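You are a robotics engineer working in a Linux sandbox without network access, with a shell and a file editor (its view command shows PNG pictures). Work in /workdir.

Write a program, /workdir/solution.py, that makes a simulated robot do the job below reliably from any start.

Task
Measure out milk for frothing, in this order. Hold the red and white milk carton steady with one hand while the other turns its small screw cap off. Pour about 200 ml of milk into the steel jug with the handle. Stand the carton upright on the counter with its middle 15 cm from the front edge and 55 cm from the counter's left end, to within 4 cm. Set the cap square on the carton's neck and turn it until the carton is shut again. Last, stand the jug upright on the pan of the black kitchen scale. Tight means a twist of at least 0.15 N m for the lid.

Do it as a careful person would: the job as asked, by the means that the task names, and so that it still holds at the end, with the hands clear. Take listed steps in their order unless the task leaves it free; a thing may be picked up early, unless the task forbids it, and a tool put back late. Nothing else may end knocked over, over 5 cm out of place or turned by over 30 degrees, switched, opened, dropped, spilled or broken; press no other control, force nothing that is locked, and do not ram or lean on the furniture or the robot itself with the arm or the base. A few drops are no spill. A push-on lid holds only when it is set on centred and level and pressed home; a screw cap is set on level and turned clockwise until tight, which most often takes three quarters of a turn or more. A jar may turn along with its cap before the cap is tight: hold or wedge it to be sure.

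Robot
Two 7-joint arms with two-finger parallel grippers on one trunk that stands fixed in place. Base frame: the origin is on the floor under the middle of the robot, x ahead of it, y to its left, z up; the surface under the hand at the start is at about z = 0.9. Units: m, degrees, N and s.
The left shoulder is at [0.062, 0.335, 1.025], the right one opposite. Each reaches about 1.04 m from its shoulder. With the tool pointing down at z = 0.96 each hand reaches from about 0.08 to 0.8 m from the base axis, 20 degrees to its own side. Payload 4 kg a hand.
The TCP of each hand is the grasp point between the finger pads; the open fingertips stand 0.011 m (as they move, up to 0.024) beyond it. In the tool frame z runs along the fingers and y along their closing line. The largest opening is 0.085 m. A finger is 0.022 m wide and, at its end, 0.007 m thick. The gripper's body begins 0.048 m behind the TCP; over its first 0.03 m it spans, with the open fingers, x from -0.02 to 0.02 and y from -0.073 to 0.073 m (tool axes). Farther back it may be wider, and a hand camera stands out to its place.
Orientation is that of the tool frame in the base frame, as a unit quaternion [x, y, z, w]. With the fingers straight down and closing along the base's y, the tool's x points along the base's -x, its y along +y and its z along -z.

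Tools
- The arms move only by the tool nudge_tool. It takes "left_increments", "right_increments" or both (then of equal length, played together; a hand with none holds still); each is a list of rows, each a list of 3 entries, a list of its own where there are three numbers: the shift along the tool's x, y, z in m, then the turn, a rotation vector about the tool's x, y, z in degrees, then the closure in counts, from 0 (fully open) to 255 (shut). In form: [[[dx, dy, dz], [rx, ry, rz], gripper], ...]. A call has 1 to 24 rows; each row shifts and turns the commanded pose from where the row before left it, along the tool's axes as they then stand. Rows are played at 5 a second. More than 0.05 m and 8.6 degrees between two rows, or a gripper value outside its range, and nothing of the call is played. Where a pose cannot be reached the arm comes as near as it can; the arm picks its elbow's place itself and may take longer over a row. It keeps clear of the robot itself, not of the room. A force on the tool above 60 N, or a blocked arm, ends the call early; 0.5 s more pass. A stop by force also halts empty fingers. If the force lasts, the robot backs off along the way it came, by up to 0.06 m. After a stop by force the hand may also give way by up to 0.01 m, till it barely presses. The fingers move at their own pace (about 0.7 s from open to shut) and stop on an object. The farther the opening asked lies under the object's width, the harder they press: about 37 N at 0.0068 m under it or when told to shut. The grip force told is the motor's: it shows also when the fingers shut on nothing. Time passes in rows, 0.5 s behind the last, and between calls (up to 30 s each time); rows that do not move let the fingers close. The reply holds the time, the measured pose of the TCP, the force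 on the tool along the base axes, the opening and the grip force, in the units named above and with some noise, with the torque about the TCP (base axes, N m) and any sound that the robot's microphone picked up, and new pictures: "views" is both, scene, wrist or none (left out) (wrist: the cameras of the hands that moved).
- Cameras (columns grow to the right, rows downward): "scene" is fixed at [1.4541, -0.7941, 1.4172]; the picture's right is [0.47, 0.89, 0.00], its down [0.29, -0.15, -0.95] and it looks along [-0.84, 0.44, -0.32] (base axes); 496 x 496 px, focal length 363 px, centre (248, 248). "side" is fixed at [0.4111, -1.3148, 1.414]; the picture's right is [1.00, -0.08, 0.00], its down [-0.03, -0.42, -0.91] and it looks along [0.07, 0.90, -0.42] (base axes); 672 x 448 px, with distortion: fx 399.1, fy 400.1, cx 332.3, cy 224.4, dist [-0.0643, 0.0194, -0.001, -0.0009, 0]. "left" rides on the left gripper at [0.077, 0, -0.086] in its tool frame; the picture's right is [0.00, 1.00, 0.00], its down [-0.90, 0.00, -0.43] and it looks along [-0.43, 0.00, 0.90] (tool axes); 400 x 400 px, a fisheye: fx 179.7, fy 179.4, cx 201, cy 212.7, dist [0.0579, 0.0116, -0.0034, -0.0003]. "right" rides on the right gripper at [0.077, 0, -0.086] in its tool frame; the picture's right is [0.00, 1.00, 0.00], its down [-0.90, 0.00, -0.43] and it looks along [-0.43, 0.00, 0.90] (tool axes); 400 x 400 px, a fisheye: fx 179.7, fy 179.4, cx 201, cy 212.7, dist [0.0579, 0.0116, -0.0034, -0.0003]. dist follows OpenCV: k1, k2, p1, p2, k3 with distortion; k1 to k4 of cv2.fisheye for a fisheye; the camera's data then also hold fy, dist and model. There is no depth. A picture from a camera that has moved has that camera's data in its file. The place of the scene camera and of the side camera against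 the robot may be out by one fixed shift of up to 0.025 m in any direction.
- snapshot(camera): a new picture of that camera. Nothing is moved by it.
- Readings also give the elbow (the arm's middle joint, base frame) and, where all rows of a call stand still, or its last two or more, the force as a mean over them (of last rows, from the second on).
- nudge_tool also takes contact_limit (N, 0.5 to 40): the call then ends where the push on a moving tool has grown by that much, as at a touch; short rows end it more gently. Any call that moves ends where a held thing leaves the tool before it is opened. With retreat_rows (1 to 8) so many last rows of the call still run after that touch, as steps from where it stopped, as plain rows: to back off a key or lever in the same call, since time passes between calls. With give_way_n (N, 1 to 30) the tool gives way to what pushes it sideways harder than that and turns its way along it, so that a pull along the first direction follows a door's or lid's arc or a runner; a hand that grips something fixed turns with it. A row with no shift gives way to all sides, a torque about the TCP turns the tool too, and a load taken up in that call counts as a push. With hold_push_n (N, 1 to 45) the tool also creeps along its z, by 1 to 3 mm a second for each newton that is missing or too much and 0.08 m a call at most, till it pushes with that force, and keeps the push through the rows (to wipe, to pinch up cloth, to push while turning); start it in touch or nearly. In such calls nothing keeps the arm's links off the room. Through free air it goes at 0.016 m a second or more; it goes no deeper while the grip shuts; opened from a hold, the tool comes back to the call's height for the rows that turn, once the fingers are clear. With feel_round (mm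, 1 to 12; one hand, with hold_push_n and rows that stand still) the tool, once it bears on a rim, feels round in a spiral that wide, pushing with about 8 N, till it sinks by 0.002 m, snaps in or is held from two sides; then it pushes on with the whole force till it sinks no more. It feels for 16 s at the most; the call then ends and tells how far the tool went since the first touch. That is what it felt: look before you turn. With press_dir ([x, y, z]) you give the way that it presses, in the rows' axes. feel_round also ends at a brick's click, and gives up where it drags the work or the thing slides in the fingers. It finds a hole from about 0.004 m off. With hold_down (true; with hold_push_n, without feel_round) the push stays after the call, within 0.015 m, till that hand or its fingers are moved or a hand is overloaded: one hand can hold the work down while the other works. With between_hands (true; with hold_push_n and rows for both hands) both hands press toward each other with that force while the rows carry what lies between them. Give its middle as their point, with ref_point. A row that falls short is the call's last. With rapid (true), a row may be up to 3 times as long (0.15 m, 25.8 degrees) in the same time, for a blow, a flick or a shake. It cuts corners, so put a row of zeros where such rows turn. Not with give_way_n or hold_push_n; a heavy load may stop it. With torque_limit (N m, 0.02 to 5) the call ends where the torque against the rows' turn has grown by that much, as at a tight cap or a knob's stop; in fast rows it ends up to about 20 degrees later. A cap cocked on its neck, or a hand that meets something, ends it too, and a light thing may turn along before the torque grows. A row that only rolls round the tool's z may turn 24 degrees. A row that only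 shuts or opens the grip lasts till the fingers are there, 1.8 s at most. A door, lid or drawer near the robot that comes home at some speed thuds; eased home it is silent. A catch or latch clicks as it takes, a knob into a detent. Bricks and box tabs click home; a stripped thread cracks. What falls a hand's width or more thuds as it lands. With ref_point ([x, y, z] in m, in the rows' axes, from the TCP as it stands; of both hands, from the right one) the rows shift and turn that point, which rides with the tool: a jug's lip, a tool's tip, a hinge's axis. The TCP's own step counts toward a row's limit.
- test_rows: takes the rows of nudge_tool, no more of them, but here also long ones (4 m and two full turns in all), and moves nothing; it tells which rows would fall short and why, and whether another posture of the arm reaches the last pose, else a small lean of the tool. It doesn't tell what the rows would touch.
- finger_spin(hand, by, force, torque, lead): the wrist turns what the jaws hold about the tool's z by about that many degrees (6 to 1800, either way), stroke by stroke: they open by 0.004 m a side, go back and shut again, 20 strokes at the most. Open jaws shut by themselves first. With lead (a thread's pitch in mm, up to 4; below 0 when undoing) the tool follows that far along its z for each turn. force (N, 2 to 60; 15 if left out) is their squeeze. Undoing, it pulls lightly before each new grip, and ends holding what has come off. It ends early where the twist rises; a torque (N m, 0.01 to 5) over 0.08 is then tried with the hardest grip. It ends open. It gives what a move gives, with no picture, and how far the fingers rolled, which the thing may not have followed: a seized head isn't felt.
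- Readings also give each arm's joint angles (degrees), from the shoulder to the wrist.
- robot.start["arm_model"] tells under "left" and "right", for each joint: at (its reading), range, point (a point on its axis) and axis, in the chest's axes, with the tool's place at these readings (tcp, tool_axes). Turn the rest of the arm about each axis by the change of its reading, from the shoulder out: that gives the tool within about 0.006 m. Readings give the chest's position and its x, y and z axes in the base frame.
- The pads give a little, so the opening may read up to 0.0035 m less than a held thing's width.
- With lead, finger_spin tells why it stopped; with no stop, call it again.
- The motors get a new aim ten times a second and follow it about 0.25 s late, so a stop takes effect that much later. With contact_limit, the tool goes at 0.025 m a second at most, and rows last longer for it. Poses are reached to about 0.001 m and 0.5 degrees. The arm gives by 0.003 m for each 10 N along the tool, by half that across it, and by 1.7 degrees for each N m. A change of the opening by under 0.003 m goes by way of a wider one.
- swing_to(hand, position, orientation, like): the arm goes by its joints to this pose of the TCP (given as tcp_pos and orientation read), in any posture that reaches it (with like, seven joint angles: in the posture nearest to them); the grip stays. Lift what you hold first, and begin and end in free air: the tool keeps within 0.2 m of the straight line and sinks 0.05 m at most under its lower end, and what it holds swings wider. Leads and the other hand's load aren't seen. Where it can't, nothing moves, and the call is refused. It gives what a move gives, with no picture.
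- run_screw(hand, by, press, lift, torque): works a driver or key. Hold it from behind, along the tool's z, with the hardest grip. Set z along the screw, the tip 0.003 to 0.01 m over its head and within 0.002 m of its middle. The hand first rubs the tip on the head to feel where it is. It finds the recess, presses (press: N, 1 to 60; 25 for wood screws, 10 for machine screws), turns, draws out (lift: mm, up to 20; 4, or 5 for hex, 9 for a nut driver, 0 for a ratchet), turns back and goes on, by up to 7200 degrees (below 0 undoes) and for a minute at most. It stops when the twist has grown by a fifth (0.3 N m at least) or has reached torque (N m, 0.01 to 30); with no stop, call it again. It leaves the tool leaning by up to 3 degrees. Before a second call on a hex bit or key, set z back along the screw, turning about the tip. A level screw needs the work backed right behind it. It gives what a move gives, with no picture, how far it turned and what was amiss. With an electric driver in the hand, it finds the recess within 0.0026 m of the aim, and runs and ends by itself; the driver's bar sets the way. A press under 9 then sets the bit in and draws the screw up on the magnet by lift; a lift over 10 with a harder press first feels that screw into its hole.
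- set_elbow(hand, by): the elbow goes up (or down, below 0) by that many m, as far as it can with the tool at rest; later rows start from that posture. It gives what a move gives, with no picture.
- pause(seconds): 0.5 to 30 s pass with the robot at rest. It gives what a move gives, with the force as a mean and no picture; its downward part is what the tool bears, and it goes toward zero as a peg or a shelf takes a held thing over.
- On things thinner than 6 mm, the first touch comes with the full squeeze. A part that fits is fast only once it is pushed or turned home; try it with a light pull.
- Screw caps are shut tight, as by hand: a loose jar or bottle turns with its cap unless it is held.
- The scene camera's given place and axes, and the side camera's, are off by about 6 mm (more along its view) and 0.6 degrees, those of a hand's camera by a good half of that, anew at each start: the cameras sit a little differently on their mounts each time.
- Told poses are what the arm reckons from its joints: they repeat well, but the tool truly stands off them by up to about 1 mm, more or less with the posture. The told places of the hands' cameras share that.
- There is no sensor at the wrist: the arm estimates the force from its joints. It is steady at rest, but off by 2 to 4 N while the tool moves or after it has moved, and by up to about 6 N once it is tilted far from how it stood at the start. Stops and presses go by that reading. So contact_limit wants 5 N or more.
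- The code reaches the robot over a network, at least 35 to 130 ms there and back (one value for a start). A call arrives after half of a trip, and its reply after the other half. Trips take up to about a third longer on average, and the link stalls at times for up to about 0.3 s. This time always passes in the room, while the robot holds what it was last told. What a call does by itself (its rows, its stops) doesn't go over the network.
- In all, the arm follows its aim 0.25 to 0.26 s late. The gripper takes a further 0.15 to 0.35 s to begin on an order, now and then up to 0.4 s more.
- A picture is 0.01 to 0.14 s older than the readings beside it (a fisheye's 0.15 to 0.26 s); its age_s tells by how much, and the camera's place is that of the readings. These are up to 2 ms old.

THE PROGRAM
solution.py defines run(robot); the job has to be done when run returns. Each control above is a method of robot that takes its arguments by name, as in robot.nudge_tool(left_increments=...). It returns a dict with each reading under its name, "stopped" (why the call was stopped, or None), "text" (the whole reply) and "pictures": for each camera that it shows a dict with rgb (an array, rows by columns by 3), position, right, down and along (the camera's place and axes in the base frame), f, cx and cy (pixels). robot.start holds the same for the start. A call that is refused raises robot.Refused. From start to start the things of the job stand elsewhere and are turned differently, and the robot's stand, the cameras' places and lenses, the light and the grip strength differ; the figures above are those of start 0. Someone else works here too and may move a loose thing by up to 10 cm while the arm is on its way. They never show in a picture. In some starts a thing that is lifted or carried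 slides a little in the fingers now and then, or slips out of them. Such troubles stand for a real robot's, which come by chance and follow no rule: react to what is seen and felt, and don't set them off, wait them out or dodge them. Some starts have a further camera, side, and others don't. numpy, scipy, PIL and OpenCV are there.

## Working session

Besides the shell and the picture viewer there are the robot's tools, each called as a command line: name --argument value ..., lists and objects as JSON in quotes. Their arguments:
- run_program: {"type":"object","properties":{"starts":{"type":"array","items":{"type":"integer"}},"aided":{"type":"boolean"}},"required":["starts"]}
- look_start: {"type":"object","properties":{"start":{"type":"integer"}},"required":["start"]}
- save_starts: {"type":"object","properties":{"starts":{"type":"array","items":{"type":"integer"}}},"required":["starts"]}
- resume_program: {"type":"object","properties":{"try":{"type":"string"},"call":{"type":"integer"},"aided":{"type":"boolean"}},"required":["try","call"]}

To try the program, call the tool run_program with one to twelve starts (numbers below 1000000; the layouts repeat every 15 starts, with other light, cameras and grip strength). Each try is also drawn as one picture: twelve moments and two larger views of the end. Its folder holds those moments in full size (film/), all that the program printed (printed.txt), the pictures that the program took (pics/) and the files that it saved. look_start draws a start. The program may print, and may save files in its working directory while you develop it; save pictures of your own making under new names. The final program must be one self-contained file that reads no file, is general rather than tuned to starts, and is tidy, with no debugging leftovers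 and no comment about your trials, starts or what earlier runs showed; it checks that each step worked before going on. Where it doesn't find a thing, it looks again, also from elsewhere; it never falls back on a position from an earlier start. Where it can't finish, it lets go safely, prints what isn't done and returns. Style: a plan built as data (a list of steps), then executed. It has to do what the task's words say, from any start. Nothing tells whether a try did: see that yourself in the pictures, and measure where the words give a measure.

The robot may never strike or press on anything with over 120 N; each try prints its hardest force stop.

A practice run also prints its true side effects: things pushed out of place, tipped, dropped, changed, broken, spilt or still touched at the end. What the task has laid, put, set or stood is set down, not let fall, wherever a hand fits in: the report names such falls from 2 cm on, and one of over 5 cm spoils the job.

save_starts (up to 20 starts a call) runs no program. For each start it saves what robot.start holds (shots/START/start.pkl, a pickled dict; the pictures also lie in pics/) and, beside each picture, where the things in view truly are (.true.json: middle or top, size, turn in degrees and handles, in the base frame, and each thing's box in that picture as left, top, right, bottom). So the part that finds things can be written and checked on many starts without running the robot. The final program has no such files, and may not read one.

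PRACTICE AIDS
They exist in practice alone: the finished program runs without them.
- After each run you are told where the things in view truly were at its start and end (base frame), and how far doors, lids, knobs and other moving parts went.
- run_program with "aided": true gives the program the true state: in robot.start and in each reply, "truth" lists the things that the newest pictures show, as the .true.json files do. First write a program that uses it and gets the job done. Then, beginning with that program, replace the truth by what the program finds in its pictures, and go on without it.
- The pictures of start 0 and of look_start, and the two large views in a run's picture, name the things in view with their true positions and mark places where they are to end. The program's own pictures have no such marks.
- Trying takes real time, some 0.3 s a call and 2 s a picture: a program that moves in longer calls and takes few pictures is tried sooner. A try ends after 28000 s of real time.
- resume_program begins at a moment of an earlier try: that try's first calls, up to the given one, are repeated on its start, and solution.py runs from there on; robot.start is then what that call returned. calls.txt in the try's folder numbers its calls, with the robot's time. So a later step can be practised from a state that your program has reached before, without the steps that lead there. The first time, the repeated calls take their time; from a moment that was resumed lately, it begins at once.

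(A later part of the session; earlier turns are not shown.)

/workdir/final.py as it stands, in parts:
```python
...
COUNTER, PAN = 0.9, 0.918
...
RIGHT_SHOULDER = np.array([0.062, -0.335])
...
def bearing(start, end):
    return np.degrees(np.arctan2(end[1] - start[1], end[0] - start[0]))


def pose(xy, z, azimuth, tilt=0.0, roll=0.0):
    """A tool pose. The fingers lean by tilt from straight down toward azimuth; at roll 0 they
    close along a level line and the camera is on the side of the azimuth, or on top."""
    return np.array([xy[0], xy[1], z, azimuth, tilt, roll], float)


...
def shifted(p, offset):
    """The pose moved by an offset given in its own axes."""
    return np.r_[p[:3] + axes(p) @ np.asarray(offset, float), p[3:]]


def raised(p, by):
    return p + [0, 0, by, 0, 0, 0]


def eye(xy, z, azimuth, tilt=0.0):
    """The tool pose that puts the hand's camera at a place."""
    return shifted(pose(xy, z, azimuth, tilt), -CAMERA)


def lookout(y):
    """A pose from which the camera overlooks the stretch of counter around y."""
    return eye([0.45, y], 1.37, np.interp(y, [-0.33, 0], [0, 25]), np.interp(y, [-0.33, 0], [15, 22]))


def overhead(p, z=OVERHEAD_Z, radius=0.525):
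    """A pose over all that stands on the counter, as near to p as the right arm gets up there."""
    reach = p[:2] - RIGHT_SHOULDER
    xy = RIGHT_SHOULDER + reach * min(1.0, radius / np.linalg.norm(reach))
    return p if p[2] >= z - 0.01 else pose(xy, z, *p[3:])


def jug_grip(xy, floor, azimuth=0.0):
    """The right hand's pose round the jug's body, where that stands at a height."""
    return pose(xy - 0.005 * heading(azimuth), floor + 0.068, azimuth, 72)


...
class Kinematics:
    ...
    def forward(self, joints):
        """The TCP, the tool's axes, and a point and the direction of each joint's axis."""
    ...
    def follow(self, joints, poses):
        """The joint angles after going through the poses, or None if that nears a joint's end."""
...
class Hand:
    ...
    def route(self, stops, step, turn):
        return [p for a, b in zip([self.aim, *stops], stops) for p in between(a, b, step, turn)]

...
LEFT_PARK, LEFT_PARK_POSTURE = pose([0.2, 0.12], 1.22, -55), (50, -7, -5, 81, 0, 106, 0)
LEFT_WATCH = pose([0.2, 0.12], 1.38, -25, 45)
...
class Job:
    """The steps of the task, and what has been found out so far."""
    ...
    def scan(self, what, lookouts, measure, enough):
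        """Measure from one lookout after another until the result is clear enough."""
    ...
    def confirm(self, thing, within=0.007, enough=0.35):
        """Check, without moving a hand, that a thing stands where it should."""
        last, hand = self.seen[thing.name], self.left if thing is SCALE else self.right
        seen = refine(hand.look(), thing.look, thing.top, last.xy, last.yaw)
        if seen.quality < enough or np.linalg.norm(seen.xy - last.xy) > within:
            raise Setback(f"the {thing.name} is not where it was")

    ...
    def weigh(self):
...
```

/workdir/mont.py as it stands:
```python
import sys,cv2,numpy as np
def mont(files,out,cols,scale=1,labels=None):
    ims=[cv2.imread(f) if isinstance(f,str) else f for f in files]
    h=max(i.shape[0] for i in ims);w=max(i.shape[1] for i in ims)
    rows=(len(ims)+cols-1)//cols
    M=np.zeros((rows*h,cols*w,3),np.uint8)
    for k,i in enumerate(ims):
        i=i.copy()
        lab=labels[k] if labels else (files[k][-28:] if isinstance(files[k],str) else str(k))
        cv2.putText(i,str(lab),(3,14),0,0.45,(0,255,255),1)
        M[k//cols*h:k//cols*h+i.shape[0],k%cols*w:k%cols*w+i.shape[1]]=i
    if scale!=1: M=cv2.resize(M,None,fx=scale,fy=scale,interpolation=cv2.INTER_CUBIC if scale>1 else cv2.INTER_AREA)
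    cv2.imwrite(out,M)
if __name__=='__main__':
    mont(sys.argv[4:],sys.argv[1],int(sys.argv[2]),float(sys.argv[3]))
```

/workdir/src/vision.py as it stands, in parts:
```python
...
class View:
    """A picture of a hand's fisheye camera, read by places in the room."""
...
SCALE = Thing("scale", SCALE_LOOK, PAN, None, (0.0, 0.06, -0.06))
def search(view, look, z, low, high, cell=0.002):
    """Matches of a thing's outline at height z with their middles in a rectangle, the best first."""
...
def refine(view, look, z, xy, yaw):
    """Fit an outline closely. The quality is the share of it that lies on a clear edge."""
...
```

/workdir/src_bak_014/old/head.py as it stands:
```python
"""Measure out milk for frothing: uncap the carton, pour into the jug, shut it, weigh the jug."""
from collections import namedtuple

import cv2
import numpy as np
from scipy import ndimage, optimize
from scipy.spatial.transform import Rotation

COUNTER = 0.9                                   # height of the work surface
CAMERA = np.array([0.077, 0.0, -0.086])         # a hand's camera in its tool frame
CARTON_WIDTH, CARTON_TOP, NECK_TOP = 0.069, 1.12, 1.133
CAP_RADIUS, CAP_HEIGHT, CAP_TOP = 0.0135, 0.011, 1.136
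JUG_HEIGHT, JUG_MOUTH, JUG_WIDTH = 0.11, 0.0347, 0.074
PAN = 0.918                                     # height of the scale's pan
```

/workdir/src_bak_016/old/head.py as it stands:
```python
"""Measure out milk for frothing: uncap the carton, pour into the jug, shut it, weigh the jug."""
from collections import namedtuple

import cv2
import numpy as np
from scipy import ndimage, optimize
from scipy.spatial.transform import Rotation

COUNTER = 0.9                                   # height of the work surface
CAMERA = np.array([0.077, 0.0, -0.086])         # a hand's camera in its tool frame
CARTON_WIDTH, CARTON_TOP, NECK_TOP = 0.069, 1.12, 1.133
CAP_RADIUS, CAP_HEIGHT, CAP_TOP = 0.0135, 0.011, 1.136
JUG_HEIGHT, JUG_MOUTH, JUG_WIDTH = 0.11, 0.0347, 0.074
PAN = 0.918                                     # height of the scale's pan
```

```bash
cd /workdir; cat src/vision.py; cat t23.py; ls runs | tail -30
```

```text
# ---------------------------------------------------------------- reading pictures

class View:
    """A picture of a hand's fisheye camera, read by places in the room."""

    def __init__(self, picture, shift=(0.0, 0.0, 0.0)):
        self.picture = picture
        self.image = np.asarray(picture["rgb"], np.float32)
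        self.position = np.array(picture["position"]) + shift
        self.axes = np.array([picture["right"], picture["down"], picture["along"]])

    def pixels(self, points):
        """Columns and rows of points, counted from the picture's centre."""
        x, y, z = np.moveaxis((points - self.position) @ self.axes.T, -1, 0)
        radius = np.hypot(x, y) + 1e-9
        angle = np.arctan2(radius, z)
        scale = angle * np.polyval([*self.picture["dist"][::-1], 1.0], angle ** 2) / radius
        return self.picture["f"] * x * scale, self.picture["fy"] * y * scale

    def colours(self, points):
        column, row = self.pixels(points)
        where = np.stack([column + self.picture["cx"], row + self.picture["cy"]], -1).astype(np.float32)
        found = cv2.remap(self.image, where.reshape(-1, where.shape[-2], 2), None, cv2.INTER_LINEAR)
        return found.reshape(points.shape)

    def shows(self, points):
        """Which points lie inside the picture and are not behind the open fingers."""
        column, row = self.pixels(points)
        return (np.hypot(column, row) < 195) & ((row < 20) | ((row < 70) & (np.abs(column) < 50)))


def level_grid(low, high, z, cell):
    """Points of a level rectangle, indexed by x, then y."""
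    xs, ys = np.arange(low[0], high[0], cell), np.arange(low[1], high[1], cell)
    return np.stack(np.meshgrid(xs, ys, [z], indexing="ij"), -1)[:, :, 0]


def redness(rgb):
    red, green, blue = np.moveaxis(rgb, -1, 0)
    return np.clip((red - 2 * green + blue) / (red + green + blue + 40) / 0.3 - 0.1, 0, 1)


def woodiness(rgb):
    red, _, blue = np.moveaxis(rgb, -1, 0)
    return np.clip((red - blue) / (red + blue + 20) / 0.5, 0, 1)


def brightness(rgb):
    return np.log(rgb.mean(-1) + 10)


def greyness(rgb):
    """High on dull steel and black plastic, low on wood and on anything pale."""
    return 1 - 0.6 * woodiness(rgb) - 0.6 * np.clip(rgb[..., 0] / 200, 0, 1)


def turned(points, yaw):
    return points @ Rotation.from_euler("z", yaw, degrees=True).as_matrix().T


def outline(corners, spacing=0.003):
    """Points along a line that runs anticlockwise round a thing, and their outward normals."""
    corners = np.array(corners, float)
    length = np.r_[0, np.cumsum(np.linalg.norm(np.diff(corners, axis=0), axis=1))]
    marks = np.linspace(0, length[-1], round(length[-1] / spacing) + 1)
    ends = np.stack([np.interp(marks, length, c) for c in corners.T], -1)
    normals = np.cross(np.diff(ends, axis=0), [0, 0, 1])
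    return np.stack([(ends[1:] + ends[:-1]) / 2, normals / np.linalg.norm(normals, axis=1)[:, None]])


def ring(radius, first=0, last=360):
    return [(*radius * heading(a), 0) for a in np.linspace(first, last, 40)]


def box(length, width):
    return [(x * length / 2, y * width / 2, 0) for x, y in ((1, 1), (-1, 1), (-1, -1), (1, -1), (1, 1))]


Look = namedtuple("Look", "edge feature period slack")    # feature: what is high inside the edge
Seen = namedtuple("Seen", "xy yaw size quality")
Slide = namedtuple("Slide", "down pitch out quality")

CARTON_LOOK = Look(outline(box(0.0685, 0.0685)), redness, 90, 0.002)
COLLAR_LOOK = Look(outline(ring(0.0167), 0.002), lambda rgb: 1 - redness(rgb), 10, 0.0)
CAP_LOOK = Look(outline(ring(CAP_RADIUS), 0.002), redness, 10, 0.0)
SCALE_LOOK = Look(outline(box(0.22, 0.168), 0.008), greyness, 180, 0.003)
SPOUT = [(-0.045, 0.005, 0), (-0.045, -0.005, 0)]
NEAR_RIM_LOOK = Look(outline(ring(JUG_MOUTH, 45, 138) + SPOUT + ring(JUG_MOUTH, 222, 230)), brightness, 360, 0.0)
JUG_LOOK = Look(np.concatenate([
    outline(ring(JUG_MOUTH, 20, 138) + SPOUT + ring(JUG_MOUTH, 222, 340)),
    outline([(0.041, -0.008, -0.012), (0.06, -0.008, -0.012), (0.078, -0.008, -0.025)]),
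    outline([(0.078, 0.008, -0.025), (0.06, 0.008, -0.012), (0.041, 0.008, -0.012)])], 1), greyness, 360, 0.0)

Thing = namedtuple("Thing", "name look top width lookouts")
CARTON = Thing("carton", CARTON_LOOK, CARTON_TOP, 0.067, (-0.33, -0.18, -0.48))
JUG = Thing("jug", JUG_LOOK, JUG_TOP, 0.0745, (0.0, -0.15, 0.06))
JUG_ON_PAN = JUG._replace(look=NEAR_RIM_LOOK, top=JUG_TOP + PAN - COUNTER)
CAP = Thing("cap", CAP_LOOK, COUNTER + CAP_HEIGHT, 2 * CAP_RADIUS, (-0.48, -0.6))
SCALE = Thing("scale", SCALE_LOOK, PAN, None, (0.0, 0.06, -0.06))


def search(view, look, z, low, high, cell=0.002):
    """Matches of a thing's outline at height z with their middles in a rectangle, the best first."""
    pad = int(np.linalg.norm(look.edge[0], axis=1).max() / cell) + 4
    grid = level_grid(np.array(low) - pad * cell, np.array(high) + pad * cell, z, cell)
    shown = view.shows(grid)
    feature = ndimage.gaussian_filter(look.feature(view.colours(grid)), 1.0)
    slopes = [slope * shown for slope in np.gradient(np.asarray(feature, np.float32))]
    yaws = np.arange(0, look.period, 10)
    matches = 0
    for axis, slope in enumerate(slopes):
        kernels = np.zeros((len(yaws), 2 * pad + 1, 2 * pad + 1), np.float32)
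        for kernel, yaw in zip(kernels, yaws):
            points, normals = turned(look.edge, yaw)
            np.add.at(kernel, tuple(np.round(points[:, :2] / cell + pad).astype(int).T), -normals[:, axis])
        matches = matches + np.array([cv2.matchTemplate(slope, kernel, cv2.TM_CCORR) for kernel in kernels])
    peaks = np.argwhere(matches == ndimage.maximum_filter(matches, 9, mode=("wrap", "nearest", "nearest")))
    peaks = sorted(peaks, key=lambda peak: -matches[tuple(peak)])[:20]
    fits = [refine(view, look, z, grid[i + pad, j + pad, :2], yaws[k]) for k, i, j in peaks]
    fits.sort(key=lambda seen: -seen.quality)
    return [seen for i, seen in enumerate(fits) if all(np.linalg.norm(seen.xy - b.xy) > 0.04 for b in fits[:i])]


def refine(view, look, z, xy, yaw):
    """Fit an outline closely. The quality is the share of it that lies on a clear edge."""
    fit = np.array([*xy, yaw, 1.0])
    pixel = np.linalg.norm(view.position - [*xy, z]) / view.picture["f"]
    slack = 1.2 * pixel + look.slack
    for reach in np.array([6, 5, 4, 3, 3]) + round(look.slack / pixel):
        points, normals = turned(look.edge, fit[2])
        points = fit[3] * points
        places = points + [*fit[:2], z]
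        offsets = np.linspace(-reach, reach, 4 * reach + 1)[:, None] * pixel
        profile = look.feature(view.colours(places + offsets[..., None] * normals))
        fall = np.clip(profile[:-3] - profile[3:], 1e-3, None) ** 4
        found = (fall * (offsets[:-3] + offsets[3:]) / 2).sum(0) / fall.sum(0)
        clear = (profile[:2 * reach].mean(0) - profile[-2 * reach:].mean(0) > 0.1) & view.shows(places)
        moves = np.c_[normals[:, :2], np.radians(np.cross(points, normals)[:, 2]), (points * normals).sum(1)]
        miss = found
        for tolerance in (3.0, 1.5, 0.8):
            weights = clear / (1 + (miss / (tolerance * slack)) ** 2)
            change = np.linalg.lstsq(moves * weights[:, None], found * weights, rcond=1e-5)[0]
            miss = found - moves @ change
        fit += np.clip(change, [-0.01, -0.01, -8, 0.88 - fit[3]], [0.01, 0.01, 8, 1.12 - fit[3]])
    return Seen(fit[:2], wrap(fit[2], look.period), fit[3], np.mean(clear & (np.abs(miss) < slack)))


def locate(view, thing, near):
    """A thing seen from close above. The carton's middle is taken from its white collar."""
    seen = search(view, thing.look, thing.top, near - 0.05, near + 0.05)[0]
    if thing is CARTON:
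        collar = refine(view, COLLAR_LOOK, CARTON_TOP + 0.004, seen.xy, 0)
        return seen._replace(xy=collar.xy) if collar.quality > 0.8 else seen
    return seen


def is_capped(view, xy):
    """Whether the carton shows its red cap, and not its white neck."""
    return redness(view.colours(outline(ring(0.0112))[0] + [*xy, NECK_TOP])).mean() > 0.5


def camera_error(sights):
    """How far the camera sits off its told place, in tool axes, from fits of the carton's top
    seen from straight above at several azimuths. Also gives how badly the fits disagree."""
    rows = np.vstack([np.c_[np.eye(2), -turn[:2, :2]] for turn, _, _ in sights])
    places = np.concatenate([seen.xy for _, _, seen in sights])
    solved = np.linalg.lstsq(rows, places, rcond=None)[0]
    nearer = np.median([height * (1 - 1 / seen.size) for _, height, seen in sights])
    return np.r_[solved[2:], nearer], np.abs(rows @ solved - places).max()


def strongest_step(view, feature, grid):
    """Where along a grid's first index a feature rises most, and by how much."""
    shown = view.shows(grid)
    values = np.ma.array(feature(view.colours(grid)), mask=~shown)
    rise = np.ma.median(values[4:] - values[:-4], axis=1).filled(0) * (shown[4:] & shown[:-4]).any(1)
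    index = ndimage.gaussian_filter1d(rise, 1.0).argmax()
    return grid[index + 2, 0], rise[index]


def carton_slide(before, now):
    """How the carton has slid down, pitched and slid out of the left hand's fingers, from the print
    on its near side in two views in the tool frame."""
    face = level_grid([0.015, -0.021], [0.1, 0.022], -CARTON_WIDTH / 2, 0.0015)

    def pattern(view, down_mm, pitch, out_mm):
        turn = Rotation.from_euler("y", pitch, degrees=True).as_matrix()
        green = np.log(view.colours(face @ turn.T + [-down_mm / 1000, 0, out_mm / 1000])[..., 1] + 30)
        detail = ndimage.gaussian_filter(green, 1.0) - ndimage.gaussian_filter(green, 6.0)
        return detail / (np.linalg.norm(detail) + 1e-6)

    def mismatch(change):
        return 0.004 * np.abs(change[1:]).sum() - np.sum(reference * pattern(now, *change))

    reference = pattern(before, 0, 0, 0)
    guess = min(itertools.product(range(-6, 41, 2), range(-24, 25, 3), (-6, 0, 6, 12)), key=mismatch)
    fit = optimize.minimize(mismatch, guess, method="Nelder-Mead",
                            options={"initial_simplex": guess + 2 * np.eye(4, 3), "xatol": 0.1})
    return Slide(fit.x[0] / 1000, fit.x[1], fit.x[2] / 1000, -fit.fun)


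def milk_level(view, xy):
    """The height at which the milk, which lies in shade, meets the jug's far wall, and how clearly."""
    heights = np.arange(COUNTER + 0.008, COUNTER + 0.085, 0.001)
    radii = np.interp(heights - COUNTER, [0.005, 0.045, 0.09], [0.041, 0.0385, 0.0355])
    away = bearing(view.position, xy)
    wall = np.array([[(*(xy + radius * heading(away + angle)), z) for angle in range(-20, 50, 2)]
                     for z, radius in zip(heights, radii)])
    light = view.colours(wall).mean((1, 2))
    rise = ndimage.gaussian_filter1d(light / light[-12:].mean(), 3.0, order=1)
    weights = np.clip(rise - 0.5 * rise.max(), 1e-9, None)
    return weights @ heights / weights.sum(), rise.max()
from vt import *
st=pickle.load(open('shots/0/start.pkl','rb'))
class Rb: start=st
job=Job(Rb); R=job.right
for az in (0,10,15,20,25,30):
    out=[]
    for w,pan in ((.25,(.748,.09)),(.25,(.841,.1)),(.35,(.768,.26)),(.3,(.841,.21)),(.35,(.841,.26))):
        j=np.array([.525,w-.32]); pan=np.array(pan)-.008
        q={.25:[44,37,-18,132,118,75,-163],.3:[53,37,-11,125,112,70,-159],.35:[66,39,0,116,105,62,-156]}[w]
        g=jug_grip(j,COUNTER); f=jug_grip(pan-[.177,0],PAN); P=jug_grip(pan,PAN); P[3]=az; R.aim=g
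        q1=R.arm.follow(q,R.route([f,raised(P,.012)],.03,5))
        if q1 is None: out.append('FAIL'); continue
        R.aim=P
        E=eye(pan-.15*heading(az),1.2,az,48)
        q2=R.arm.follow(q1,R.route([shifted(P,[0,0,-.07]),E],.03,5))
        out.append(f"{q1[3]:.0f},{q1[4]:.0f},{q1[5]:.0f} > "+('FAIL' if q2 is None else f"{q2[3]:.0f},{q2[4]:.0f},{q2[5]:.0f}"))
    print(az,' | '.join(out))
014_start6
014_start7
015_start11
016_start1
016_start10
016_start11
016_start2
016_start3
016_start4
017_start1
018_start1
019_start0
019_start12
019_start13
019_start5
019_start8
019_start9
020_start1
020_start10
020_start11
020_start3
020_start7
020_start9
021_start17
021_start19
021_start21
021_start23
021_start24
021_start29
022_start24
```

```bash
cd /workdir; cat runs/022_start24/printed.txt | cut -c1-330 | head -70; ls runs/022_start24; grep -n "weigh" runs/021_start24/printed.txt | cut -c1-250
```

```text
  277.8 weigh l (4s) P[0.2001,0.1197,1.38] J[36,-25,-25,74,15,92,-32] F[-2.2,0.0,0.6] w0.0851 g0.0 t45.35 
  280.2 weigh.fly r (3s) P[0.4151,-0.0167,1.2622] J[33,10,-18,60,12,90,-23] F[-1.0,-0.6,-1.1] w0.0847 g0.0 E[0.13,-0.29,1.44] 
  snap 1 weigh.scan C[0.506,-0.186,1.016]-45/0 J[0.537,0.058,0.955]44/0 L[0.506,-0.186,1.131]-133/0
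  281.9 weigh.fly r (2s) P[0.4848,0.0143,1.1069] J[27,23,-19,70,8,73,-5] F[-0.5,-0.3,1.6] w0.0847 g0.0 E[0.2,-0.26,1.41] 
  snap 2 weigh.inspect C[0.506,-0.186,1.016]-45/0 J[0.537,0.058,0.955]44/0 L[0.506,-0.186,1.131]-133/0
    = locate [0.5251 0.0465] 44.1286 1.0315 0.9175
  285.9 weigh.bring_jug r (5s) P[0.4483,0.0471,1.0407] J[94,31,25,116,86,55,-142] F[-1.2,1.2,-0.2] w0.0847 g0.0 E[0.05,-0.11,1.39] 
  snap 3 weigh.confirm C[0.506,-0.186,1.016]-45/0 J[0.537,0.058,0.955]44/0 L[0.506,-0.186,1.131]-133/0
    = refine [0.5248 0.0479] 44.5104 1.0386 0.6082
  290.7 weigh.feel r (6s) P[0.5209,0.0462,0.9673] J[84,43,27,114,100,47,-157] F[-1.4,-1.0,-0.5] w0.0847 g0.2 E[0.09,-0.04,1.33] 
  292.4 weigh.jaws r (3s) P[0.5205,0.0457,0.9678] J[84,43,27,114,100,47,-157] F[-1.0,-0.2,-1.1] w0.0784 g34.0 E[0.09,-0.04,1.33] 
  293.3 weigh.carry r (2s) P[0.5202,0.0468,0.9796] J[84,41,27,114,99,47,-155] F[-1.0,-0.5,-5.2] w0.0784 g34.9 E[0.09,-0.05,1.34] 
  294.9 weigh.carry r (5s) P[0.5319,0.0886,0.9799] J[84,44,26,105,92,46,-146] F[-1.5,-1.4,-4.6] w0.0784 g34.4 E[0.1,-0.04,1.33] 
  296.5 weigh.carry r (4s) P[0.5433,0.1326,0.9805] J[83,47,25,96,86,47,-139] F[-0.7,0.3,-4.8] w0.0784 g34.8 E[0.1,-0.02,1.31] 
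  298.2 weigh.carry r (3s) P[0.5552,0.1743,0.9792] J[81,51,23,86,81,49,-131] F[-1.4,-0.2,-4.1] w0.0784 g34.4 E[0.12,-0.01,1.29] 
  300.6 weigh.carry r (5s) P[0.5659,0.2178,0.9814] J[79,55,20,75,75,51,-122] F[-1.8,0.4,-5.2] w0.0784 g34.3 E[0.13,0.01,1.27] 
  302.1 weigh.carry r (3s) P[0.5797,0.2601,0.9789] J[77,60,18,62,71,54,-114] F[-1.1,-0.3,-5.4] w0.0784 g34.7 E[0.15,0.03,1.23] 
  304.1 weigh.carry r (4s) P[0.5774,0.26,0.9986] J[77,58,18,62,70,55,-112] F[-0.3,0.9,-5.0] w0.0784 g34.5 E[0.15,0.02,1.24] 
  snap 4 weigh.confirm C[0.506,-0.186,1.016]-45/0 J[0.594,0.273,0.985]45/0
    = refine [0.7558 0.2692] -0.4713 0.9849 0.8351
While trying to stand the jug on the scale: TEST
  306.9 recover.feel r (6s) P[0.5789,0.2607,0.9684] J[77,61,18,62,71,54,-115] F[-1.1,0.5,-2.6] w0.0784 g34.4 E[0.15,0.03,1.23] stopped in row 9 (right hand): FORCE
  308.3 recover.jaws r (3s) P[0.5789,0.2606,0.9687] J[77,61,18,62,70,54,-115] F[-1.5,0.2,-0.7] w0.0851 g0.0 E[0.15,0.03,1.23] 
  309.1 recover.jaws r (1s) P[0.5789,0.2606,0.9685] J[77,61,18,62,70,54,-115] F[-1.3,-0.1,-0.6] w0.0851 g0.2 E[0.15,0.03,1.23] 
  312.0 recover.feel r (4s) P[0.5217,0.2602,0.9873] J[82,57,18,67,70,58,-116] F[-0.7,-0.7,-0.2] w0.0851 g0.0 E[0.11,0.02,1.25] 
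  316.1 recover r (6s) P[0.4072,0.1108,1.1174] J[36,35,-66,81,74,92,-101] F[0.6,-0.7,-1.3] w0.0851 g0.0 E[0.26,-0.2,1.37] right hand out of reach, approached as far as the arm can: row 7 (row 7: the arm would meet the other arm; short by 0.029 m and 4.0 degrees)
While trying to stand the jug on the scale: the right hand was held up: it falls short
  316.8 recover.jaws r (1s) P[0.4072,0.1112,1.117] J[36,35,-65,80,74,92,-101] F[0.9,-0.8,-1.3] w0.0851 g0.0 E[0.26,-0.2,1.37] 
  317.6 recover.feel r (1s) P[0.4072,0.1112,1.117] J[36,35,-65,80,74,92,-101] F[0.8,-1.0,-1.3] w0.0851 g0.0 E[0.26,-0.2,1.37] right hand out of reach, approached as far as the arm can: row 1 (row 1: the arm would meet the other arm; short by 0.02 m and 1.0 degrees)
  318.4 recover r (1s) P[0.4072,0.1112,1.1171] J[36,35,-65,80,74,92,-101] F[0.8,-1.1,-1.4] w0.0851 g0.1 E[0.26,-0.2,1.37] right hand out of reach, approached as far as the arm can: row 1 (row 1: the arm would meet the other arm; short by 0.035 m and 4.0 degrees)
While trying to stand the jug on the scale: the right hand was held up: it falls short
  319.2 recover.jaws r (1s) P[0.4072,0.1112,1.117] J[36,35,-65,80,74,92,-101] F[0.8,-1.0,-1.5] w0.0851 g0.0 E[0.26,-0.2,1.37] 
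  320.0 recover.feel r (1s) P[0.4072,0.1112,1.117] J[36,35,-65,80,74,92,-101] F[0.9,-1.0,-1.3] w0.0851 g0.0 E[0.26,-0.2,1.37] right hand out of reach, approached as far as the arm can: row 1 (row 1: the arm would meet the other arm; short by 0.02 m and 4.0 degrees)
  320.8 recover r (1s) P[0.4072,0.1112,1.117] J[36,35,-65,80,74,92,-101] F[0.9,-0.9,-1.3] w0.0851 g0.0 E[0.26,-0.2,1.37] right hand out of reach, approached as far as the arm can: row 1 (row 1: the arm would meet the other arm; short by 0.035 m and 8.0 degrees)
While trying to stand the jug on the scale: the right hand was held up: it falls short
  321.6 recover.jaws r (1s) P[0.4072,0.1112,1.117] J[36,35,-65,80,74,92,-101] F[0.8,-1.1,-1.1] w0.0851 g0.1 E[0.26,-0.2,1.37] 
  322.4 recover.feel r (1s) P[0.4072,0.1112,1.117] J[36,35,-65,80,74,92,-101] F[0.7,-1.1,-1.1] w0.0851 g0.1 E[0.26,-0.2,1.37] right hand out of reach, approached as far as the arm can: row 1 (row 1: the arm would meet the other arm; short by 0.02 m and 8.0 degrees)
While trying to stand the jug on the scale: row 1 steps farther than a row can; nothing moved
  323.2 recover.jaws r (1s) P[0.4072,0.1112,1.117] J[36,35,-65,80,74,92,-101] F[0.5,-1.2,-1.2] w0.0851 g0.1 E[0.26,-0.2,1.37] 
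  324.0 recover.feel r (1s) P[0.4072,0.1112,1.117] J[36,35,-65,80,74,92,-101] F[0.6,-0.9,-1.1] w0.0851 g0.1 E[0.26,-0.2,1.37] right hand out of reach, approached as far as the arm can: row 1 (row 1: the arm would meet the other arm; short by 0.02 m and 8.0 degrees)
While trying to stand the jug on the scale: row 1 steps farther than a row can; nothing moved
  324.9 recover.jaws r (1s) P[0.4072,0.1112,1.117] J[36,35,-65,80,74,92,-101] F[0.7,-0.9,-1.1] w0.0851 g0.0 E[0.26,-0.2,1.37] 
  325.6 recover.feel r (1s) P[0.4072,0.1112,1.117] J[36,35,-65,80,74,92,-101] F[0.5,-1.0,-0.9] w0.0851 g0.0 E[0.26,-0.2,1.37] right hand out of reach, approached as far as the arm can: row 1 (row 1: the arm would meet the other arm; short by 0.02 m and 8.0 degrees)
While trying to stand the jug on the scale: row 1 steps farther than a row can; nothing moved
  326.5 recover.jaws r (1s) P[0.4072,0.1112,1.117] J[36,35,-65,80,74,92,-101] F[0.6,-0.9,-1.0] w0.0851 g0.1 E[0.26,-0.2,1.37] 
  327.3 recover.feel r (1s) P[0.4072,0.1112,1.117] J[36,35,-65,80,74,92,-101] F[0.4,-1.0,-1.0] w0.0851 g0.1 E[0.26,-0.2,1.37] right hand out of reach, approached as far as the arm can: row 1 (row 1: the arm would meet the other arm; short by 0.02 m and 8.0 degrees)
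While trying to stand the jug on the scale: row 1 steps farther than a row can; nothing moved
stand the jug on the scale False
                                                                                                                                                                                                                                                                                                                                          
calls.txt
film
film.png
pics
printed.txt
snap_001_weigh.scan.pkl
snap_002_weigh.inspect.pkl
snap_003_weigh.confirm.pkl
snap_004_weigh.confirm.pkl
solution.py
176:  277.8 weigh l (5s) P[0.2,0.1202,1.3797] J[35,-26,-25,74,14,92,-31] F[-2.5,0.3,-0.3] w0.0851 g0.0 t45.38 
177:  280.2 weigh.fly r (3s) P[0.4154,-0.0165,1.2621] J[33,11,-18,59,12,91,-23] F[-0.7,-0.5,-1.0] w0.0847 g0.0 E[0.13,-0.29,1.44] 
178:  snap 47 weigh.scan C[0.506,-0.186,1.016]-45/0 J[0.537,0.058,0.955]44/0 L[0.506,-0.186,1.131]-133/0
179:  281.9 weigh.fly r (3s) P[0.486,0.0131,1.1067] J[27,22,-19,70,8,73,-5] F[-0.6,-0.1,1.0] w0.0847 g0.0 E[0.2,-0.26,1.42] 
180:  snap 48 weigh.inspect C[0.506,-0.186,1.016]-45/0 J[0.537,0.058,0.955]44/0 L[0.506,-0.186,1.131]-133/0
182:  285.9 weigh.bring_jug r (8s) P[0.4488,0.0474,1.042] J[94,30,25,116,86,55,-142] F[-1.4,0.0,-0.1] w0.0847 g0.0 E[0.05,-0.11,1.39] 
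183:  snap 49 weigh.confirm C[0.506,-0.186,1.016]-45/0 J[0.537,0.058,0.955]44/0 L[0.506,-0.186,1.131]-133/0
185:  290.7 weigh.feel r (10s) P[0.5208,0.0467,0.9671] J[84,42,26,114,99,47,-157] F[-1.2,-1.0,-0.6] w0.0847 g0.1 E[0.09,-0.05,1.33] 
186:  292.3 weigh.jaws r (5s) P[0.5204,0.0462,0.9683] J[84,42,26,114,99,47,-157] F[0.5,-1.4,1.7] w0.0784 g34.2 E[0.09,-0.05,1.33] 
187:  293.3 weigh.carry r (3s) P[0.5198,0.0484,0.9785] J[84,41,26,114,98,47,-154] F[-1.0,-0.3,-5.2] w0.0784 g34.2 E[0.09,-0.05,1.34] 
188:  294.9 weigh.carry r (5s) P[0.5324,0.0903,0.9812] J[84,44,26,105,92,46,-147] F[-1.3,-1.3,-4.1] w0.0784 g34.7 E[0.1,-0.04,1.33] 
189:  296.5 weigh.carry r (4s) P[0.5437,0.1311,0.9795] J[83,47,24,96,86,47,-139] F[-0.8,-0.1,-4.8] w0.0784 g34.7 E[0.11,-0.02,1.31] 
190:  298.2 weigh.carry r (7s) P[0.5546,0.1751,0.9801] J[81,51,22,86,81,49,-131] F[-1.4,-0.2,-4.2] w0.0784 g34.7 E[0.12,-0.01,1.29] 
191:  300.5 weigh.carry r (8s) P[0.5654,0.2179,0.9806] J[79,55,20,75,75,52,-122] F[-1.8,0.1,-5.0] w0.0784 g33.9 E[0.13,0.01,1.26] 
192:  302.2 weigh.carry r (5s) P[0.5777,0.2584,0.9801] J[77,60,17,62,71,55,-114] F[-1.5,-0.3,-4.8] w0.0784 g34.2 E[0.15,0.02,1.24] 
193:  304.2 weigh.carry r (6s) P[0.5776,0.2597,0.9983] J[77,58,17,62,70,55,-112] F[-0.5,0.7,-5.0] w0.0784 g34.6 E[0.15,0.02,1.24] 
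194:  snap 50 weigh.confirm C[0.506,-0.186,1.016]-45/0 J[0.595,0.272,0.985]45/0
196:  305.6 weigh.carry r (4s) P[0.6087,0.259,0.9982] J[74,58,18,62,72,49,-112] F[-1.2,0.0,-4.2] w0.0784 g34.7 E[0.17,0.01,1.25] 
197:  307.0 weigh.carry r (6s) P[0.6372,0.2586,0.9976] J[71,59,18,62,74,45,-111] F[-2.1,0.1,-4.9] w0.0784 g34.6 E[0.18,0.01,1.24] 
198:  308.5 weigh.carry r (7s) P[0.6675,0.2583,0.9984] J[68,59,19,61,76,40,-112] F[-1.0,-0.1,-4.5] w0.0784 g34.4 E[0.2,0.0,1.24] 
199:  310.1 weigh.carry r (5s) P[0.6986,0.2579,0.9979] J[65,60,19,59,78,35,-111] F[-1.1,0.3,-4.0] w0.0784 g34.5 E[0.22,-0.0,1.23] 
200:  311.4 weigh.carry r (4s) P[0.7275,0.2589,0.9977] J[61,61,18,56,78,30,-107] F[-1.4,0.0,-4.2] w0.0784 g34.5 E[0.24,-0.01,1.23] 
201:  312.8 weigh.carry r (4s) P[0.7581,0.2574,0.9977] J[58,62,18,53,78,26,-105] F[-1.4,0.2,-4.9] w0.0784 g34.5 E[0.26,-0.02,1.22] 
202:  314.2 weigh.feel r (5s) P[0.758,0.2577,0.9868] J[59,63,20,54,80,25,-110] F[-1.0,2.4,0.5] w0.0784 g34.4 E[0.26,-0.01,1.21] 
203:  316.2 weigh.jaws r (7s) P[0.758,0.2577,0.9872] J[59,63,20,54,80,25,-109] F[-1.9,1.2,-1.4] w0.0851 g0.1 E[0.26,-0.01,1.21] 
204:  317.6 weigh.back_off r (2s) P[0.6931,0.2403,0.9993] J[67,56,27,70,89,24,-124] F[-0.8,0.3,-1.2] w0.0851 g0.1 E[0.2,-0.01,1.26] 
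205:  319.4 weigh r (4s) P[0.6439,0.2273,1.0853] J[48,46,-16,51,55,53,-63] F[-1.0,0.9,-0.7] w0.0851 g0.1 E[0.27,-0.11,1.32] 
206:  snap 51 weigh.confirm C[0.506,-0.186,1.016]-45/0 J[0.771,0.274,0.973]60/0 L[0.506,-0.186,1.131]-133/0
```

View /workdir/runs/022_start24/film.png

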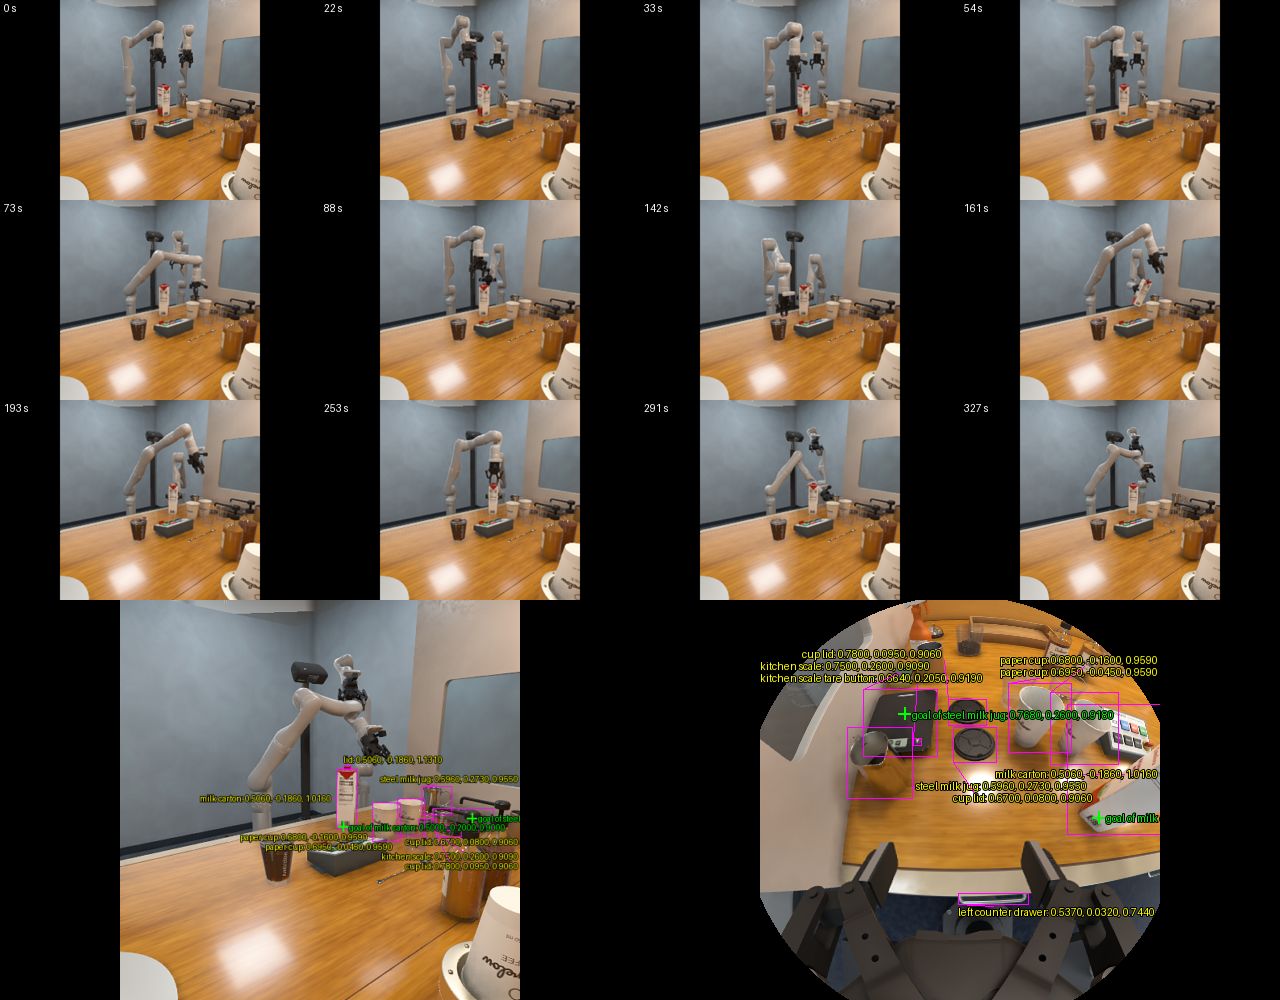

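```bash
cd /workdir; cat vt.py; cat > t28.py <<'E'
from vt import *
import glob,re
for d in sorted(glob.glob('runs/019*')+glob.glob('runs/02[01]*')):
    sc=sorted(glob.glob(d+'/snap*weigh.scan.pkl')); cf=sorted(glob.glob(d+'/snap*weigh.confirm.pkl'))
    s=pickle.load(open(sc[-1],'rb'))
    t=[t for t in s['truth'] if t['name']=='kitchen scale'][0]
    turn=Rotation.from_quat(s['last']['right_orientation']).as_matrix()
    v=View(s['pic'],turn@s['cal']); c=np.array(t['centre'][:2])
    r=search(v,SCALE.look,PAN,c-.05,c+.05,0.004)[0]
    for f in cf:
        s=pickle.load(open(f,'rb'))
        if s['cam']=='left':
            l=refine(View(s['pic']),SCALE.look,PAN,r.xy,r.yaw)
            print(d,c,'right',np.round((r.xy-c)*1000),round(r.quality,2),'left-right',np.round((l.xy-r.xy)*1000),round(l.quality,2))
E
python3 t28.py
```

```text
import sys,glob,pickle,re,time
src=open('src/head.py').read()+''.join(open(f'src/{n}.py').read() for n in ('motion','vision','hand','job'))
exec(src)
def snaps(runs,pat):
    for d in sorted(glob.glob(runs)):
        for f in sorted(glob.glob(d+'/snap*.pkl')):
            tag=f.split('snap_')[1][4:-4]
            if re.fullmatch(pat,tag):
                s=pickle.load(open(f,'rb')); s['T']={t['name']:t for t in s['truth'] or []}; s['run']=d; s['tag']=tag; s['name']=d.split('/')[1].replace('_start','/')+' '+f.split('snap_')[1][:-4]
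                s['R']=Rotation.from_quat(s['last'][s['cam']+'_orientation']).as_matrix()
                yield s
def jug(s):
    t=s['T']['steel milk jug']; return np.array(t['centre'][:2])-0.0195*heading(t['yaw']), t['yaw'], t['centre'][2]+0.055
def ew(s):
    t=s['T']['counter front strip']['top']; return t[0]-0.13,t[1]+0.65Traceback (most recent call last):
  File "/workdir/t28.py", line 6, in <module>
    t=[t for t in s['truth'] if t['name']=='kitchen scale'][0]
      ~~~~~~~~~~~~~~~~~~~~~~~~~~~~~~~~~~~~~~~~~~~~~~~~~~~~~^^^
IndexError: list index out of range
```

```bash
cd /workdir; cat > t28.py <<'E'
from vt import *
import glob,re
for d in sorted(glob.glob('runs/019*')+glob.glob('runs/02[01]*')):
    sc=sorted(glob.glob(d+'/snap*weigh.scan.pkl')); cf=sorted(glob.glob(d+'/snap*weigh.confirm.pkl'))
    s=pickle.load(open(sc[-1],'rb'))
    turn=Rotation.from_quat(s['last']['right_orientation']).as_matrix()
    v=View(s['pic'],turn@s['cal'])
    r=search(v,SCALE.look,PAN,np.array([.5,-.2]),np.array([1,.3]),0.004)[0]
    for f in cf:
        s=pickle.load(open(f,'rb'))
        if s['cam']=='left':
            l=refine(View(s['pic']),SCALE.look,PAN,r.xy,r.yaw)
            print(d,'right',np.round(r.xy,3),round(r.quality,2),'left-right',np.round((l.xy-r.xy)*1000),round(l.quality,2))
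E
python3 t28.py
```

```text
runs/019_start0 right [0.746 0.262] 0.99 left-right [ 2. -2.] 0.87
runs/019_start12 right [0.824 0.179] 1.0 left-right [6. 4.] 0.93
runs/019_start13 right [0.799 0.098] 1.0 left-right [-4.  0.] 0.86
runs/019_start5 right [0.749 0.104] 1.0 left-right [-6.  5.] 0.93
runs/019_start8 right [0.749 0.191] 0.98 left-right [1. 3.] 0.94
runs/019_start9 right [0.753 0.267] 0.99 left-right [2. 2.] 0.75
runs/020_start1 right [0.747 0.099] 1.0 left-right [-1. -0.] 0.93
runs/020_start10 right [0.749 0.147] 1.0 left-right [-4.  3.] 0.92
runs/020_start11 right [0.728 0.183] 0.99 left-right [1. 0.] 0.92
runs/020_start3 right [0.746 0.108] 1.0 left-right [17. -6.] 0.95
runs/020_start7 right [0.798 0.199] 0.99 left-right [0. 6.] 0.87
runs/020_start9 right [0.752 0.268] 0.99 left-right [3. 1.] 0.81
runs/021_start17 right [0.751 0.152] 1.0 left-right [-4.  2.] 0.94
runs/021_start19 right [0.797 0.1  ] 0.99 left-right [-0.  4.] 0.86
runs/021_start21 right [0.8   0.106] 1.0 left-right [-9.  6.] 0.87
runs/021_start23 right [0.747 0.194] 0.98 left-right [7. 0.] 0.9
runs/021_start24 right [0.751 0.267] 0.98 left-right [5. 2.] 0.87
runs/021_start29 right [0.795 0.149] 1.0 left-right [16.  2.] 0.86
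```

```bash
cd /workdir; cat > t29.py <<'E'
from vt import *
st=pickle.load(open('shots/24/start.pkl','rb'))
class Rb: start=st
job=Job(Rb); R=job.right; L=job.left
def pts(arm,q):
    tcp,tool,P,D=arm.forward(np.array(q,float))
    return P[3],P[5],tcp
def seg(a,b,n=12): return np.linspace(a,b,n)
e,w,t=pts(R.arm,[36,35,-65,80,74,92,-101]); print('stuck',e,w,t,np.linalg.norm(w-t))
def dist(ql,qr):
    a=pts(L.arm,ql); b=pts(R.arm,qr)
    A=np.r_[seg(a[0],a[1]),seg(a[1],a[2])]; B=np.r_[seg(b[0],b[1]),seg(b[1],b[2])]
    return np.linalg.norm(A[:,None]-B[None],axis=2).min()
ql0=[36,-25,-25,74,15,92,-32]
print('stuck dist',dist(ql0,[36,35,-65,80,74,92,-101]))
def path(q,stops):
    out=[]; R.aim=stops[0]
    for p in R.route(stops[1:],.03,5):
        q=R.arm.follow(q,[p])
        if q is None: print('FAIL',p); break
        out.append(q)
    return out
home=lambda a:pose(overhead(a,1.22,.42),1.22,a[3],min(a[4],20))
paths={}
a=pose([.52,.26],.987,0,72); paths['lane_end']=path([82,57,18,67,70,58,-116],[a,home(a)])
a=pose([.644,.227],1.085,15,50); b=shifted(a,[0,0,-.06]); paths['end']=path([48,46,-16,51,55,53,-63],[a,b,home(b)])
a=pose([.449,.047],1.04,0,72); b=shifted(a,[0,0,-.06]); paths['pre']=path([94,30,25,116,86,55,-142],[a,b,home(b)])
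a=pose([.693,.24],1.0,15,72); b=shifted(a,[0,0,-.06]); paths['pan']=path([67,56,27,70,89,24,-124],[a,b,home(b)])
j=np.array([.58,.26]); ins=eye(j,1.21,bearing(RIGHT_SHOULDER,j),32); g=jug_grip(j,COUNTER)
paths['retry']=path([33,10,-18,60,12,90,-23],[lookout(0),overhead(ins),ins,raised(shifted(g,[0,0,-.075]),.05),g])
for name,W in (('now',LEFT_WATCH),('a',pose([.1,.22],1.47,-15,50)),('b',pose([.12,.24],1.5,-15,55)),('c',pose([.08,.25],1.45,-15,45)),('d',pose([.1,.25],1.52,-15,60)),('e',pose([.15,.24],1.55,-15,60))):
    L.aim=LEFT_PARK; ql=L.arm.follow(LEFT_PARK_POSTURE,L.route([W],.03,5))
    if ql is None: print(name,'unreach'); continue
    print(name,np.round(ql),np.round(pts(L.arm,ql),2).tolist(),{k:round(min(dist(ql,q) for q in v),2) for k,v in paths.items()})
E
python3 t29.py
```

```text
stuck [ 0.2568599  -0.19814683  1.37282649] [0.19839914 0.10956218 1.34567901] [0.40986127 0.1127058  1.11970411] 0.3095008454609035
stuck dist 0.033240502399744534
now [ 38. -25. -25.  74.  16.  93. -33.] [[-0.08, 0.45, 1.4], [0.0, 0.21, 1.6], [0.2, 0.12, 1.38]] {'lane_end': np.float64(0.03), 'end': np.float64(0.13), 'pre': np.float64(0.12), 'pan': np.float64(0.13), 'retry': np.float64(0.11)}
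a unreach
b unreach
c unreach
d unreach
e unreach
```

```bash
cd /workdir; cat ss.py; python3 - <<'E'
import pickle,glob,numpy as np
from PIL import Image
ims=[]
for d in ('runs/019_start9','runs/020_start3','runs/021_start29'):
    for f in sorted(glob.glob(d+'/snap*weigh.confirm.pkl')):
        s=pickle.load(open(f,'rb'))
        if s['cam']=='left': ims.append(s['pic']['rgb'])
Image.fromarray(np.hstack(ims)).save('v/a.png')
E
```

```text
import sys,glob,pickle,numpy as np,re
from mont import mont
d=sys.argv[1]; pat=sys.argv[2]; cols=int(sys.argv[3]); sc=float(sys.argv[4]); rows=int(sys.argv[5]) if len(sys.argv)>5 else 400
F=[f for f in sorted(glob.glob(d+'/snap*.pkl')) if re.search(pat,f.split('/')[-1])]
mont([np.ascontiguousarray(pickle.load(open(f,'rb'))['pic']['rgb'][:rows,:,::-1]) for f in F],'v/a.png',cols,sc,[f.split('/')[-2].split('start')[1]+' '+f.split('/')[-1][5:-4] for f in F])
```

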